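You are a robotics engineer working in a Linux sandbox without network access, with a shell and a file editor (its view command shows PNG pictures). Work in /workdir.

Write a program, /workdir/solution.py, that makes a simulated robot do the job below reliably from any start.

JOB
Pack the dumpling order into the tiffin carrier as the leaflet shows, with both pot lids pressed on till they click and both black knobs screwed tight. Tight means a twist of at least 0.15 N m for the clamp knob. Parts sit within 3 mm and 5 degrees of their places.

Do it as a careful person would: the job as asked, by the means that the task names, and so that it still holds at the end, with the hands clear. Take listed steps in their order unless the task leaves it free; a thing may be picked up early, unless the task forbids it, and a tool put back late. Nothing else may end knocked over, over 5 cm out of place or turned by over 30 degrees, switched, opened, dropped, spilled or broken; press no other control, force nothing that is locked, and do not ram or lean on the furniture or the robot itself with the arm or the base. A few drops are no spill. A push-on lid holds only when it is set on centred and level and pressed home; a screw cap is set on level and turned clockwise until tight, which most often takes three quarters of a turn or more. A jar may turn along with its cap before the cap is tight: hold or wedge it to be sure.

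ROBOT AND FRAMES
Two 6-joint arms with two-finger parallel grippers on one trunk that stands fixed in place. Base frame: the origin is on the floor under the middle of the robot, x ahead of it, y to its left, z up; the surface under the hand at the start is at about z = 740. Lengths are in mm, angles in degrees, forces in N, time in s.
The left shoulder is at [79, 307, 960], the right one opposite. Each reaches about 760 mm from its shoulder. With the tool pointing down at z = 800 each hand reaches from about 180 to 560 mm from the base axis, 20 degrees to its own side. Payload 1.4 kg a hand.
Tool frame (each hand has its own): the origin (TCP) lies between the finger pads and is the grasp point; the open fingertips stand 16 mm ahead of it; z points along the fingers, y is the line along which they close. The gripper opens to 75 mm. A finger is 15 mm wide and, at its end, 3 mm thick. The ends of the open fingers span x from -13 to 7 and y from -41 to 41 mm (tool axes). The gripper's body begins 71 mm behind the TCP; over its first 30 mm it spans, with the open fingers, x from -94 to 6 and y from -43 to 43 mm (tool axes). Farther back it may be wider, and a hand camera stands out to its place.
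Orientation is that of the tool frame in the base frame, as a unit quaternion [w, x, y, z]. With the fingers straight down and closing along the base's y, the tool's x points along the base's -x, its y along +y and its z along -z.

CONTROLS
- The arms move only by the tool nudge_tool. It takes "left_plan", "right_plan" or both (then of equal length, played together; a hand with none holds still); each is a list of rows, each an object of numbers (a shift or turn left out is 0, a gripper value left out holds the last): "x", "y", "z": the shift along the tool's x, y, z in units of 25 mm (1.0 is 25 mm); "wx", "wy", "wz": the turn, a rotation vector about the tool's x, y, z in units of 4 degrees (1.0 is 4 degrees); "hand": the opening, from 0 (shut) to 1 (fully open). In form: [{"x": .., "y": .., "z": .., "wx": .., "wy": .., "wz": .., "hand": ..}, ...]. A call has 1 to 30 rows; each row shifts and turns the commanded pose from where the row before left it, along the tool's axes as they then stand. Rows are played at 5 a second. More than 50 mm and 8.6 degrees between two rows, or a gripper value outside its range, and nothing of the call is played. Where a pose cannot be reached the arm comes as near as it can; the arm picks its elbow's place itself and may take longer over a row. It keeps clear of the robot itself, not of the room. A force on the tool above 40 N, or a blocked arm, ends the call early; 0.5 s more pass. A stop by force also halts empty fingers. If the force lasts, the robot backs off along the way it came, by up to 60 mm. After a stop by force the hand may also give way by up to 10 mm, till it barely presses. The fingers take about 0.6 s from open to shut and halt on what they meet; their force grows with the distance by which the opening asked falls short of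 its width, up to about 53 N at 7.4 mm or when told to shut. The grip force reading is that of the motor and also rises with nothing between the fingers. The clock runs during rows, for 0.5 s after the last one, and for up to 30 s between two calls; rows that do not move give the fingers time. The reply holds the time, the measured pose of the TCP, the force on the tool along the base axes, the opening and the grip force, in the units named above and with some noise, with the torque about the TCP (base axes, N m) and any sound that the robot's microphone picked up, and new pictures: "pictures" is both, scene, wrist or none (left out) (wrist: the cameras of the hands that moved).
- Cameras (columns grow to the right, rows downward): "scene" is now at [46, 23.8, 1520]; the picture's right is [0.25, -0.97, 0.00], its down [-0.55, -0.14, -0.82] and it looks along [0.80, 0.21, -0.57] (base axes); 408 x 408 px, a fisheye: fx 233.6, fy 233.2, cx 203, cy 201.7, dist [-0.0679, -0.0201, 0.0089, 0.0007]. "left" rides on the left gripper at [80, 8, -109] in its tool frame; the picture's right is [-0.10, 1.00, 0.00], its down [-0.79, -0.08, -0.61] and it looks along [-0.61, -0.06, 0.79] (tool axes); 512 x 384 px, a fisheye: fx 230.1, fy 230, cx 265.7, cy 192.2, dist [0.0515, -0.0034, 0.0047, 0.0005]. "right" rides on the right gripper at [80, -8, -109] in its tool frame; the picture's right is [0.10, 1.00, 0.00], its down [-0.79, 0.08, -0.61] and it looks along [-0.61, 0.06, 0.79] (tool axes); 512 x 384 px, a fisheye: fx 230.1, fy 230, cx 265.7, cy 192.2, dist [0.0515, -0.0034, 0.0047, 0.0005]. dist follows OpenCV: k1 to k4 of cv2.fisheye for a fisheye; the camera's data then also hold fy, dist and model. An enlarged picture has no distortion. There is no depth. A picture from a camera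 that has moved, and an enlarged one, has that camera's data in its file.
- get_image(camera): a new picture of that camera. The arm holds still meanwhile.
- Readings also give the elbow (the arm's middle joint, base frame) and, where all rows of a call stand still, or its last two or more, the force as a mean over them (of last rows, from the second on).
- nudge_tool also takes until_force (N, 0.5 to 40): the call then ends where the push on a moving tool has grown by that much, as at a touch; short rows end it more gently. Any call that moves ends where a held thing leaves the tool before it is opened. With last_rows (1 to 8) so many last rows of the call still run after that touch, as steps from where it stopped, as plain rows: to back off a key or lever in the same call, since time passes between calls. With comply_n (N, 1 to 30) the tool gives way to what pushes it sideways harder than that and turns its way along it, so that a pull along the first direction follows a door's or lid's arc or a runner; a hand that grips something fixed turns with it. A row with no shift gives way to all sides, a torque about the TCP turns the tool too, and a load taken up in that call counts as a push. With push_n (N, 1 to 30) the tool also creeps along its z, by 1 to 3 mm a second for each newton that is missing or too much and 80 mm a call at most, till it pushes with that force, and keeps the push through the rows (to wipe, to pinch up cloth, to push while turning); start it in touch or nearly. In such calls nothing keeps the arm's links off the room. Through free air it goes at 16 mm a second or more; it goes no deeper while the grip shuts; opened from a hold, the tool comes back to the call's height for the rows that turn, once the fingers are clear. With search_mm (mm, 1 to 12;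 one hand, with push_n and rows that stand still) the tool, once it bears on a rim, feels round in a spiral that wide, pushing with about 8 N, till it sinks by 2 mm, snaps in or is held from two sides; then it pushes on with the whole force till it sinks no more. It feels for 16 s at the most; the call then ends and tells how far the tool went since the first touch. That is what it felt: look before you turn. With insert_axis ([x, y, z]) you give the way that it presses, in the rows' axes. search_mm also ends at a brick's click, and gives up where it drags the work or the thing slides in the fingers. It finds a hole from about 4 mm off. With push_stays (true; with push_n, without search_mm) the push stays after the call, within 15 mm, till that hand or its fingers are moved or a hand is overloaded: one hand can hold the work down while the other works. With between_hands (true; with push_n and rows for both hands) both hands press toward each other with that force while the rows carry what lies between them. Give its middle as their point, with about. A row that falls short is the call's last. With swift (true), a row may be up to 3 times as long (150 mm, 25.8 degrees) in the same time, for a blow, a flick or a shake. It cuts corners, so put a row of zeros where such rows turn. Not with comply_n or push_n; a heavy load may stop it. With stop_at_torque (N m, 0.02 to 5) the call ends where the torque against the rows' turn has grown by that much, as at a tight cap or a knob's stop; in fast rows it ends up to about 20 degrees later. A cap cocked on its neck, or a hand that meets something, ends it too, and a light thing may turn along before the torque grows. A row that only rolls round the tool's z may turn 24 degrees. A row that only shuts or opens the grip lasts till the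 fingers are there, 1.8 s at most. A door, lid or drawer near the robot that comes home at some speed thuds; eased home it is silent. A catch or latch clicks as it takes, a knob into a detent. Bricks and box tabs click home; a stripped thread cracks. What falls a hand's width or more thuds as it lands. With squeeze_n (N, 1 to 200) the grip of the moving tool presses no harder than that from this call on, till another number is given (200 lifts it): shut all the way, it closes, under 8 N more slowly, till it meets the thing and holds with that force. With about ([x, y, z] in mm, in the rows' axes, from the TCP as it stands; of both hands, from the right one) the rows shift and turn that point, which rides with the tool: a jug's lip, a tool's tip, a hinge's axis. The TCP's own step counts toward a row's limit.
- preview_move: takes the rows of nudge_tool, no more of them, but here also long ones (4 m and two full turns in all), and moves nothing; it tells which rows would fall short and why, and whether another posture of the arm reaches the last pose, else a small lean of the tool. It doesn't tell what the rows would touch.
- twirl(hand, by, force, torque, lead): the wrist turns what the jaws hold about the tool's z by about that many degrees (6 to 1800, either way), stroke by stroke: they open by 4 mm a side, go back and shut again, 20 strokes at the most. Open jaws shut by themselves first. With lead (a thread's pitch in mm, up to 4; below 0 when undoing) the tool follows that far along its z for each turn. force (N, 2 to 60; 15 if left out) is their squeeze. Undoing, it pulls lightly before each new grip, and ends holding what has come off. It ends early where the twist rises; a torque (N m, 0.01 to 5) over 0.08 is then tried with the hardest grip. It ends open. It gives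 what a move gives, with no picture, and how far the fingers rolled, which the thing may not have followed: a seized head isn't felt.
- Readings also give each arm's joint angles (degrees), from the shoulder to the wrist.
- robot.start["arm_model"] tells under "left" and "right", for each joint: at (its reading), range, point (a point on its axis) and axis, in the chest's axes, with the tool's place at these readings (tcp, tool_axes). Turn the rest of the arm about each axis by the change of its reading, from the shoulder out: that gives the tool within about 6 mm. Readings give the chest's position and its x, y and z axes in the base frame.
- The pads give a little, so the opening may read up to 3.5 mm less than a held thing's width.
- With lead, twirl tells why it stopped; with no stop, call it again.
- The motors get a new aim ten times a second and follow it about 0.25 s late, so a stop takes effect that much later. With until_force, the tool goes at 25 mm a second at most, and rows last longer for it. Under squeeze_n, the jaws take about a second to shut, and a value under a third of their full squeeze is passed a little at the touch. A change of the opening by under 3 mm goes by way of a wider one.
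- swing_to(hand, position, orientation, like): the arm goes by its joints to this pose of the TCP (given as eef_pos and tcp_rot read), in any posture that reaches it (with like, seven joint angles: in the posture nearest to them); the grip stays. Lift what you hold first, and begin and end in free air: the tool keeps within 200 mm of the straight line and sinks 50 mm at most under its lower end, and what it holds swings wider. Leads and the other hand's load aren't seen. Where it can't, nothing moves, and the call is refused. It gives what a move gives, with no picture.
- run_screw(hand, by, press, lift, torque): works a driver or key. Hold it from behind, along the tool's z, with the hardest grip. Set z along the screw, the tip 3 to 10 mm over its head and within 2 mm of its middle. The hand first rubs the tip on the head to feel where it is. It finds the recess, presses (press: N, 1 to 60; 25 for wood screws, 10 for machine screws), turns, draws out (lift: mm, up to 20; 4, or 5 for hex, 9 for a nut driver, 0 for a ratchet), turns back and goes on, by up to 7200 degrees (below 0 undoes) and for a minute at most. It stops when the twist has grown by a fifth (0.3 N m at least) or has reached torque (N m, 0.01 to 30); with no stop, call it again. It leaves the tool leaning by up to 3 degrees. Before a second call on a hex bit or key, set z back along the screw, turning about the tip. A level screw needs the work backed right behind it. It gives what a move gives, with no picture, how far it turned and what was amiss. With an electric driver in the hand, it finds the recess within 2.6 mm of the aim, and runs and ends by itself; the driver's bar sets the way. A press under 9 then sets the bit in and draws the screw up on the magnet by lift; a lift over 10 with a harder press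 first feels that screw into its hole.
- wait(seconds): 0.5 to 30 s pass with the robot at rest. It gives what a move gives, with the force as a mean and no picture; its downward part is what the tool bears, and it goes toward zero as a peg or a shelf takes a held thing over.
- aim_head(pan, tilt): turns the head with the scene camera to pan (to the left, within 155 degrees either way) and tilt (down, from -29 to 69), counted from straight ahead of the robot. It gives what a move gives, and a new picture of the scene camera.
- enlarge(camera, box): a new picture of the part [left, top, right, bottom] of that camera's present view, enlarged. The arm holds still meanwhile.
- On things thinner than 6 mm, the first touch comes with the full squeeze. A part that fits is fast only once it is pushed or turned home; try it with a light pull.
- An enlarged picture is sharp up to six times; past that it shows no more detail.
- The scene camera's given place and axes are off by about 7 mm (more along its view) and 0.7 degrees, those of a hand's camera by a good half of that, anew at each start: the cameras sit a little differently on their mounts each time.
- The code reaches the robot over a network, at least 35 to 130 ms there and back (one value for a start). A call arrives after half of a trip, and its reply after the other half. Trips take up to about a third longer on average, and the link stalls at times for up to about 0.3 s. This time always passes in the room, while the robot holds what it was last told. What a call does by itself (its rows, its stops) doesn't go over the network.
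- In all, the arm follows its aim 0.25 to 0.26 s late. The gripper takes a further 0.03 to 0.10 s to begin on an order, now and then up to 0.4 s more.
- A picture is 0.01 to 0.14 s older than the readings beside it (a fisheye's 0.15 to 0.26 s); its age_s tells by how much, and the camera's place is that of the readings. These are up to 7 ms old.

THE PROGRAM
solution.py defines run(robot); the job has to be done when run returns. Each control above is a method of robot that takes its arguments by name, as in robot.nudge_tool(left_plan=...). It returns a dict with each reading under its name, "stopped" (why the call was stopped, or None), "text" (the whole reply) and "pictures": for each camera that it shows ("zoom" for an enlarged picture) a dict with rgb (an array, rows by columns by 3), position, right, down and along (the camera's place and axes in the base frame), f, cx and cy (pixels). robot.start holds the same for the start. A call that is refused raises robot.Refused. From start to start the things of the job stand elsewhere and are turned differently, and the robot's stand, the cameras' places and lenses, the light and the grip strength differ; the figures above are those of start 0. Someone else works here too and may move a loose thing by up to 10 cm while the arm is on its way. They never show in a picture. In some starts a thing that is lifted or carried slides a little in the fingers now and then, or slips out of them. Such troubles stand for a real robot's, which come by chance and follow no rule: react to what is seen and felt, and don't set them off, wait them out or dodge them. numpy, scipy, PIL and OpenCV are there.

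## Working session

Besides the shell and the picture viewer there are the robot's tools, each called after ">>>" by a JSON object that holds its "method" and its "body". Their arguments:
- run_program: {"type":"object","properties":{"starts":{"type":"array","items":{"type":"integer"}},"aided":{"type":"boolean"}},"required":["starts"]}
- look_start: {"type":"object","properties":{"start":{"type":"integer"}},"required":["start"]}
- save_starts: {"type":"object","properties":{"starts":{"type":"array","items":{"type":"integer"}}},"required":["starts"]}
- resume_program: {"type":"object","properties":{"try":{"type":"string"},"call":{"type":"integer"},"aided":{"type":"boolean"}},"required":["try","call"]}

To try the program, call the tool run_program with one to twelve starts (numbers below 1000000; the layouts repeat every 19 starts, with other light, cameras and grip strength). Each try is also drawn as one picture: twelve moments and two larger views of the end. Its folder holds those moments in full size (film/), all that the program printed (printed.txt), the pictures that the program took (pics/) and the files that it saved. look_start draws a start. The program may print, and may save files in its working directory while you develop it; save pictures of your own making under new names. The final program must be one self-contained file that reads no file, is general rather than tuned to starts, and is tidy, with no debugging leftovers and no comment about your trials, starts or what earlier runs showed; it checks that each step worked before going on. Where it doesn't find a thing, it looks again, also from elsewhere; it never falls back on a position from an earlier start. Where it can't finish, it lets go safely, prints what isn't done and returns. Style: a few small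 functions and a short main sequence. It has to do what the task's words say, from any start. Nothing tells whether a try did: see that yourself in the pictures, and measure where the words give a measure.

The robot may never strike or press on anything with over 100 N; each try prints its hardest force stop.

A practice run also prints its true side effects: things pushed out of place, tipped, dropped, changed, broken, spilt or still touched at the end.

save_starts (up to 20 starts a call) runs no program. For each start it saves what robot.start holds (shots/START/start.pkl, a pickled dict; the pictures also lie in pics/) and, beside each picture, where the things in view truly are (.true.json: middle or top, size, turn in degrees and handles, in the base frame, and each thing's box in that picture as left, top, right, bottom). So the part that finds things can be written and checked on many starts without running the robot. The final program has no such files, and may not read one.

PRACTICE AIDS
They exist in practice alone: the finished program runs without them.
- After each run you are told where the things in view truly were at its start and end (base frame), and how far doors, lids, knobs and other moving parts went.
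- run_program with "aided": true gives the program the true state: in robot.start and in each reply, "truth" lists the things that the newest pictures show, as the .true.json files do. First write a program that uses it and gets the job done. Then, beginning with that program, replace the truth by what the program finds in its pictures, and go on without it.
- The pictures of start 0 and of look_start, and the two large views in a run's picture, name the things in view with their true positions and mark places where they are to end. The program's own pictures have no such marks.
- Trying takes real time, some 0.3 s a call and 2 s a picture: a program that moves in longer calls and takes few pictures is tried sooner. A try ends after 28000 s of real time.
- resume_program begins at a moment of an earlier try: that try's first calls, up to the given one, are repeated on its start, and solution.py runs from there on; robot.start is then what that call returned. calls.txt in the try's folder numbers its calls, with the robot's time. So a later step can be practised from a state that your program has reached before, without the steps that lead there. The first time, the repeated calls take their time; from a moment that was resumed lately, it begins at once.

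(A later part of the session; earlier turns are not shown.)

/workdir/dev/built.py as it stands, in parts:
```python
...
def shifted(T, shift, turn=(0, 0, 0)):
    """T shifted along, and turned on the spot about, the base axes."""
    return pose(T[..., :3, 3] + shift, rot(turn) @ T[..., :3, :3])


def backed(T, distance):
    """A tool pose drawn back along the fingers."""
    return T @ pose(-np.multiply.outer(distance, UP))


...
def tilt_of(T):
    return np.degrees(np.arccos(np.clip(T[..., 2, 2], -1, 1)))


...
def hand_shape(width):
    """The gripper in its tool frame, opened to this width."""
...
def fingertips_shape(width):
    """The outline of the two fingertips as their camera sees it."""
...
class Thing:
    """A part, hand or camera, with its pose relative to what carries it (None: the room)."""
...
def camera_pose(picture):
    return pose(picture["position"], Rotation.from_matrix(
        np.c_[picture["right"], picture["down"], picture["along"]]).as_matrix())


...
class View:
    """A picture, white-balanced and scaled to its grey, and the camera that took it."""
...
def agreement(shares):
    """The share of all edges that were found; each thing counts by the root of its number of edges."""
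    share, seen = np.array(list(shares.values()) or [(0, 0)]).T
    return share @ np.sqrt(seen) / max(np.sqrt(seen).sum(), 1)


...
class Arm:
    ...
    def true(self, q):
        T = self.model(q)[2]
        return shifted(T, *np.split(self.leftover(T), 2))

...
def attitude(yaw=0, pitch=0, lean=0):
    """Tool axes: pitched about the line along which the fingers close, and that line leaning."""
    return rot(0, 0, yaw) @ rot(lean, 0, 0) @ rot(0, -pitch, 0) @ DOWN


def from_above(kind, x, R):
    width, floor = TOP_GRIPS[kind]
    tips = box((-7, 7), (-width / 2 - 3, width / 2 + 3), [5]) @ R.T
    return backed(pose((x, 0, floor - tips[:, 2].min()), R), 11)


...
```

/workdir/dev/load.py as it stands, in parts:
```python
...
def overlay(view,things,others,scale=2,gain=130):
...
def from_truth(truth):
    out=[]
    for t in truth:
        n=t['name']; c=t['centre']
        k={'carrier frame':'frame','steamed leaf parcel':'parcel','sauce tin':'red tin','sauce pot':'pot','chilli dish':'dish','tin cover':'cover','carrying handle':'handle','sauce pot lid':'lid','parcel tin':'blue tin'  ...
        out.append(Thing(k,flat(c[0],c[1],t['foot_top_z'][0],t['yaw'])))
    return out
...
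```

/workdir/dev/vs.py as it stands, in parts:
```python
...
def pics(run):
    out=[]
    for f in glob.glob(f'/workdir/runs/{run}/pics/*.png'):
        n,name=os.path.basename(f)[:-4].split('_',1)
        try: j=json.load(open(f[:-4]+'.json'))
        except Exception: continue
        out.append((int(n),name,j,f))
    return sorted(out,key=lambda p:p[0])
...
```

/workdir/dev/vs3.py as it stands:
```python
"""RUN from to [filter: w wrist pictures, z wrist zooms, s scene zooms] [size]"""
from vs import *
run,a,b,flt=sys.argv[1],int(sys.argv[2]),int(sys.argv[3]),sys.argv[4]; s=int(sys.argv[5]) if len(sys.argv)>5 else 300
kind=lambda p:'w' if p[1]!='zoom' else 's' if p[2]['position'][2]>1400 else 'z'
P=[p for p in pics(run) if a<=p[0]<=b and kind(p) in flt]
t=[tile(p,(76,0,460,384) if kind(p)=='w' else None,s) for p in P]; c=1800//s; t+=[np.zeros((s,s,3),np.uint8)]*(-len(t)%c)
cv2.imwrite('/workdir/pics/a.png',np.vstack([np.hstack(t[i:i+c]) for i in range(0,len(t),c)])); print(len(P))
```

```bash
cd /workdir/dev; cat load.py rec.py | head -120; ls ../shots/120 ../shots/120/pics; head -c 600 ../shots/120/pics/*scene.true.json
```

```text
import glob,sys,pickle,time,json
sys.path.insert(0,'/workdir/dev')
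for f in sorted(glob.glob('/workdir/src/*.py')): exec(compile(open(f).read(),f,'exec'))
from view import *
np.set_printoptions(precision=2,suppress=True,linewidth=170)
def overlay(view,things,others,scale=2,gain=130):
    im=cv2.resize(np.clip(view.rgb*gain,0,255).astype(np.uint8),None,fx=scale,fy=scale,interpolation=cv2.INTER_CUBIC)
    for t in things:
        p,n,l=view.edges(t,others)
        if len(p)==0: continue
        W=apply(t.T,p); off,cl,sc=view.match(W,n@t.T[:3,:3].T,l,1.5)
        for uv,o,c,s in zip(view.pixels(W),off,cl,sc):
            ok=c>.5 and abs(o)<2*np.hypot(.35/s,.2)+.2
            cv2.circle(im,tuple((((uv+.5)*scale-.5)*16).astype(int)),14,(0,255,255) if ok else (255,0,255),-1,cv2.LINE_AA,4)
    return im
def from_truth(truth):
    out=[]
    for t in truth:
        n=t['name']; c=t['centre']
        k={'carrier frame':'frame','steamed leaf parcel':'parcel','sauce tin':'red tin','sauce pot':'pot','chilli dish':'dish','tin cover':'cover','carrying handle':'handle','sauce pot lid':'lid','parcel tin':'blue tin' if c[1]>100 else 'yellow tin'}.get(n,n)
        out.append(Thing(k,flat(c[0],c[1],t['foot_top_z'][0],t['yaw'])))
    return out
exec(compile(open('/workdir/dev/rec.py').read(),'rec.py','exec'))
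exec(compile(open('/workdir/dev/xp.py').read(),'xp.py','exec'))
"""development only: records calls, saves overlays and checkpoints"""
import os,pickle,time,copy
class Recorder:
    def __init__(s,robot,n=0): s._r=robot; s.start=robot.start; s.Refused=robot.Refused; s.n=n; s.f=open('calls.pkl','wb'); s.t=robot.start.get('time',0)
    def __getattr__(s,name):
        if name.startswith('__'): raise AttributeError(name)
        def f(**k):
            t0=time.time(); r=getattr(s._r,name)(**k); s.n+=1; s.t=r.get('time',s.t)
            pickle.dump((s.n,name,k,{a:b for a,b in r.items() if a!='pictures'},time.time()-t0),s.f); s.f.flush()
            if r.get('stopped'): print('   [%d] stopped:'%s.n,r['stopped'][:110])
            if 'sound' in r['text'].lower() or 'heard' in r['text'].lower(): print('   [%d]'%s.n,[l for l in r['text'].split('\n') if 'sound' in l.lower() or 'heard' in l.lower()])
            return r
        return f
    def __getstate__(s): return {'n':s.n}
    def __setstate__(s,d): s.__dict__.update(d)
def calls(run):
    out=[]
    with open(glob.glob(f'/workdir/runs/{run}*/calls.pkl')[0],'rb') as f:
        while True:
            try: out.append(pickle.load(f))
            except EOFError: return out
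def checkpoint(world,name):
    v=world.__dict__.pop('views',None)
    pickle.dump(world,open(name+".pkl","wb")); world.views=v; pass
def restore(robot,run,name):
    w=pickle.load(open(glob.glob(f'/workdir/runs/{run}*/{name}.pkl')[0],'rb')); R=Recorder(robot,w.robot.n); w.robot=R
    for t in w.things: t.shape=SHAPES[t.kind]
    for a in w.arms: a.robot=R; a.parts[0].shape,a.parts[1].shape=FOREARM_SHAPE,WRIST_SHAPE
    return w
def shot(world,name,views=None,things=None):
    ims=[overlay(v,things or world.things,world.hiders(),1) for v in (views or world.views)]
    H=max(i.shape[0] for i in ims); ims=[np.pad(i,((0,H-i.shape[0]),(0,0),(0,0))) for i in ims]
    cv2.imwrite('%04d_%s.jpg'%(world.robot.n,name),np.hstack(ims)[...,::-1],[1,90])
../shots/120:
pics
start.pkl

../shots/120/pics:
000_left.json
000_left.png
000_left.true.json
000_right.json
000_right.png
000_right.true.json
000_scene.json
000_scene.png
000_scene.true.json
{"time_s": 0.0, "things": [{"name": "carrier frame", "centre": [662.0, 17.0, 815.0], "size": [212.0, 80.0, 151.0], "yaw": -70.0, "tilt": 0, "foot_top_z": [740.0, 891.0], "box": [107, 92, 166, 148]}, {"name": "parcel tin", "centre": [736.0, 303.0, 758.0], "size": [210.0, 84.0, 36.0], "yaw": -93.0, "tilt": 0, "foot_top_z": [740.0, 776.0], "box": [57, 122, 99, 153]}, {"name": "steamed leaf parcel", "centre": [489.0, 445.0, 748.0], "size": [68.0, 28.0, 17.0], "yaw": 115.0, "tilt": 0, "foot_top_z": [740.0, 757.0], "box": [47, 190, 61, 206]}, {"name": "steamed leaf parcel", "centre": [516.0, 342.0, 
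```

```bash
cd /workdir/dev; export OMP_NUM_THREADS=1 OPENBLAS_NUM_THREADS=1; cat > f1.py <<'E'
from load import *
from vs import pics
class R: pass
def setup(run,side):
    k=int(run.split('start')[1]); r=R(); r.start=pickle.load(open(f'/workdir/shots/{k}/start.pkl','rb')); a=Arm(r,side)
    P={p[0]:p for p in pics(run)}; mount=a.camera.local.copy()
    def pic(n): return {**P[n][2],'rgb':cv2.imread(P[n][3])[...,::-1].copy()}
    n=min(n for n in P if n>0 and P[n][1]==side); a.hand.T=camera_pose(pic(n))@inv(mount)
    tips=Thing('fingertips',a.hand.T); tips.shape=fingertips_shape(75); views=[View(pic(n),a.camera),View(pic(n+1),a.camera)]
    sh=[fit(views,[tips],[],{a.camera:np.array([4,4,4,0,0,0])},reach) for reach in (9,3)][-1][tips]
    print(run,'camera shift',gap(mount,a.camera.local)[:3],sh)
    return a,mount,pic,from_truth(json.load(open(f'/workdir/shots/{k}/pics/000_scene.true.json'))['things'])
def place(a,mount,pic,things,n,near,guess=None):
    read=camera_pose(pic(n))@inv(mount); v=View(pic(n),a.camera); best=None; a.hand.shape=hand_shape(39)
    t=min(things,key=lambda t:norm(t.at[:2]-near))
    for d in itertools.product((-12,0,12),(-12,0,12),(0,-14,14)):
        a.hand.T=shifted(read,np.array(d))
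        for reach in (10,4): sh=fit([v],things,things+[a.hand],{a.hand:np.array([10,10,10,3,3,3.])},reach)
        s=agreement(sh)
        if best is None or s>best[0]: best=(s,a.hand.T,sh[t])
    a.hand.T=best[1]; rel=inv(t.T)@a.hand.T; g=backed(rel,-26)
    print(n,'agree %.2f'%best[0],'parcel %.2f'%best[2][0],'read',read[:3,3],'true-read',gap(read,best[1]),'| grasp point',g[:3,3],'tilt %.0f'%(180-tilt_of(g)))
    return overlay(v,things,things+[a.hand],1)
if __name__=='__main__':
    ims=[]
    for run,ns,near in (('039_start120',(251,332,434),(489,445)),('041_start120',None,(489,445))):
        a,m,pic,T=setup(run,'left'); T=[t for t in T if t.kind=='parcel' and t.at[1]>100]
        for n in ns or [p[0] for p in pics(run) if p[1]=='left'][-3:-2]: ims.append(place(a,m,pic,T,n,near))
    cv2.imwrite('/workdir/pics/a.png',np.vstack([np.hstack(ims[:2]),np.hstack(ims[2:])])[...,::-1])
    print(from_above('parcel',0,attitude(0,0))[:3,3],from_above('parcel',0,attitude(0,10))[:3,3])
E
time python3 f1.py
```

```text
Traceback (most recent call last):
  File "/workdir/dev/f1.py", line 27, in <module>
    a,m,pic,T=setup(run,'left'); T=[t for t in T if t.kind=='parcel' and t.at[1]>100]
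              ~~~~~^^^^^^^^^^^^
  File "/workdir/dev/f1.py", line 9, in setup
    tips=Thing('fingertips',a.hand.T); tips.shape=fingertips_shape(75); views=[View(pic(n),a.camera),View(pic(n+1),a.camera)]
                                                                                                          ~~~^^^^^
  File "/workdir/dev/f1.py", line 7, in pic
    def pic(n): return {**P[n][2],'rgb':cv2.imread(P[n][3])[...,::-1].copy()}
                          ~^^^
KeyError: 15

real	0m0.681s
user	0m0.612s
sys	0m0.053s
```

View /workdir/pics/a.png

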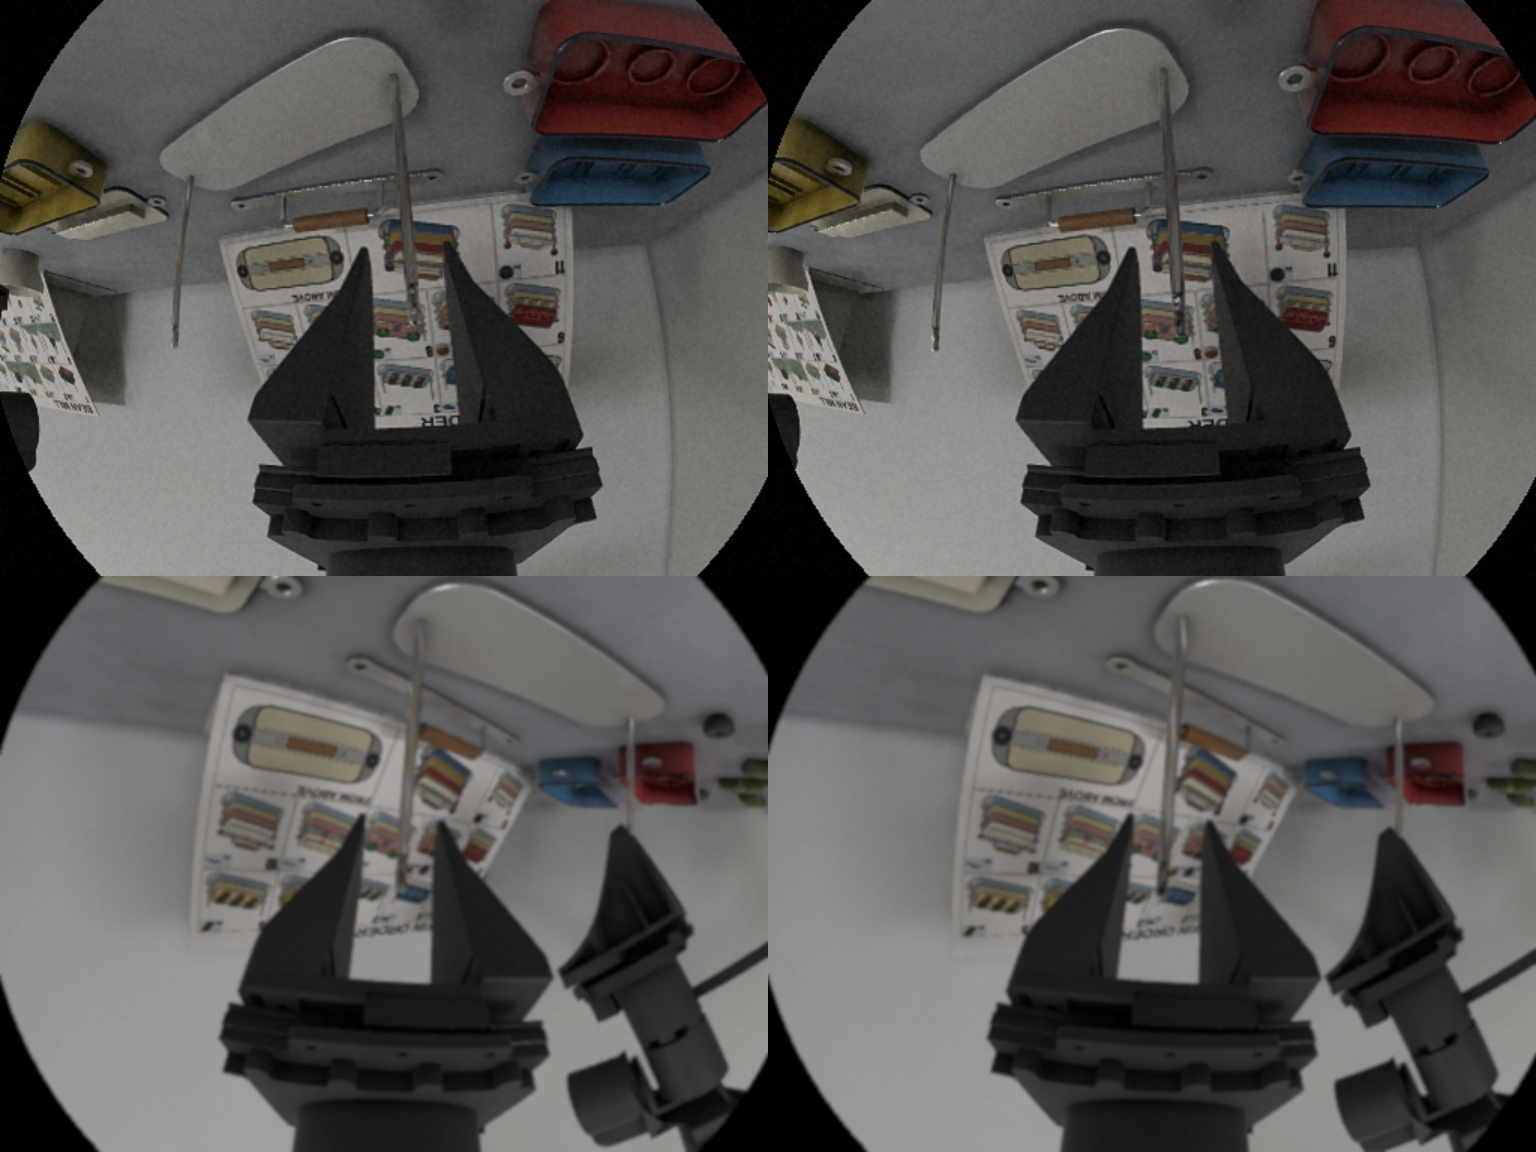

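```bash
cd /workdir/dev; export OMP_NUM_THREADS=1 OPENBLAS_NUM_THREADS=1; python3 - <<'E'
from vs import *
print([(p[0],p[1]) for p in pics('039_start120')[:26]])
E
sed -i 's/View(pic(n+1),a.camera)/View(pic(min(m for m in P if m>n)),a.camera)/' f1.py; time python3 f1.py
```

```text
[(0, 'scene'), (0, 'left'), (0, 'right'), (1, 'scene'), (3, 'zoom'), (4, 'zoom'), (5, 'zoom'), (6, 'zoom'), (7, 'zoom'), (8, 'zoom'), (9, 'zoom'), (10, 'zoom'), (11, 'zoom'), (12, 'zoom'), (14, 'left'), (16, 'zoom'), (18, 'left'), (21, 'left'), (24, 'left'), (27, 'right'), (28, 'zoom'), (30, 'right'), (33, 'right'), (36, 'right'), (42, 'right'), (44, 'right')]
039_start120 camera shift [-4.87 -4.89  7.96] (np.float64(1.0), 92)
251 agree 0.83 parcel 0.98 read [499.48 422.29 799.54] true-read [ 0.03 -1.52 -1.96 -0.4  -4.26  3.61] | grasp point [-17.88   0.71  33.01] tilt 19
332 agree 0.76 parcel 0.74 read [491.99 444.58 801.35] true-read [-1.79 -6.16  0.59  1.92 -4.06  4.81] | grasp point [-1.54  1.47 36.42] tilt 11
434 agree 0.53 parcel 0.58 read [496.5  443.2  799.81] true-read [ -1.43 -14.78   0.72   6.33  -4.42   5.98] | grasp point [-6.65  1.55 36.94] tilt 25
041_start120 camera shift [-4.87 -4.89  7.95] (np.float64(1.0), 92)
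47 agree 0.89 parcel 0.98 read [493.37 439.28 790.77] true-read [-0.35 -1.99 -0.46  0.32 -4.05  3.65] | grasp point [-3.91 -0.8  24.76] tilt 11
[ 0.   0.  23.5] [-1.91  0.   24.47]
real	0m5.939s
user	0m5.863s
sys	0m0.056s
```

```bash
cd /workdir/dev; export OMP_NUM_THREADS=1 OPENBLAS_NUM_THREADS=1; cat > f2.py <<'E'
from f1 import *
ims=[]
for run,ns,near,keep in (('039_start138',(381,385),(439,490),lambda t:t.at[1]>450 or t.kind=='red tin'),('041_start138',None,(439,490),lambda t:t.at[1]>300),('039_start133',(423,),(446,406),lambda t:t.kind=='parcel' and t.at[1]>400)):
    a,m,pic,T=setup(run,'left'); T=[t for t in T if keep(t)]
    for n in ns or [p[0] for p in pics(run) if p[1]=='left'][-3:-2]: ims.append(place(a,m,pic,T,n,near))
P={p[0]:p for p in pics('039_start138')}
z=[cv2.resize(cv2.imread(P[k][3])[60:188,200:328],(256,256),interpolation=cv2.INTER_CUBIC) for k in (385,409,511,561)]
cv2.imwrite('/workdir/pics/a.png',np.vstack([np.hstack(ims[:2])[...,::-1],np.hstack(ims[2:])[...,::-1],np.hstack(z)]))
E
python3 f2.py; python3 vs3.py 039_start135 311 380 w 300 >/dev/null; cp ../pics/a.png ../pics/b.png; python3 f2.py > /dev/null
```

```text
039_start138 camera shift [-3.29 -1.49 -0.83] (np.float64(0.9782608695652174), 92)
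381 agree 0.74 parcel 0.80 read [440.74 467.19 785.39] true-read [-2.95 -4.05  3.29  0.62 -0.39 -0.76] | grasp point [-10.72   0.74  28.32] tilt 38
385 agree 0.75 parcel 0.84 read [442.86 468.67 782.69] true-read [-3.27 -4.14  3.31  0.72 -0.41 -0.76] | grasp point [-9.29 -1.19 25.62] tilt 38
041_start138 camera shift [-3.29 -1.48 -0.83] (np.float64(0.9782608695652174), 92)
44 agree 0.75 parcel 0.81 read [441.08 471.67 781.71] true-read [-3.4  -4.49  3.93  0.78 -0.43 -0.68] | grasp point [-6.43  0.59 25.48] tilt 39
039_start133 camera shift [1.3  0.49 0.51] (np.float64(0.9891304347826086), 92)
423 agree 0.92 parcel 0.92 read [445.24 395.2  787.72] true-read [-6.04 -3.39  4.7  -0.22  0.47 -1.75] | grasp point [-14.75   3.89  26.42] tilt 2
```

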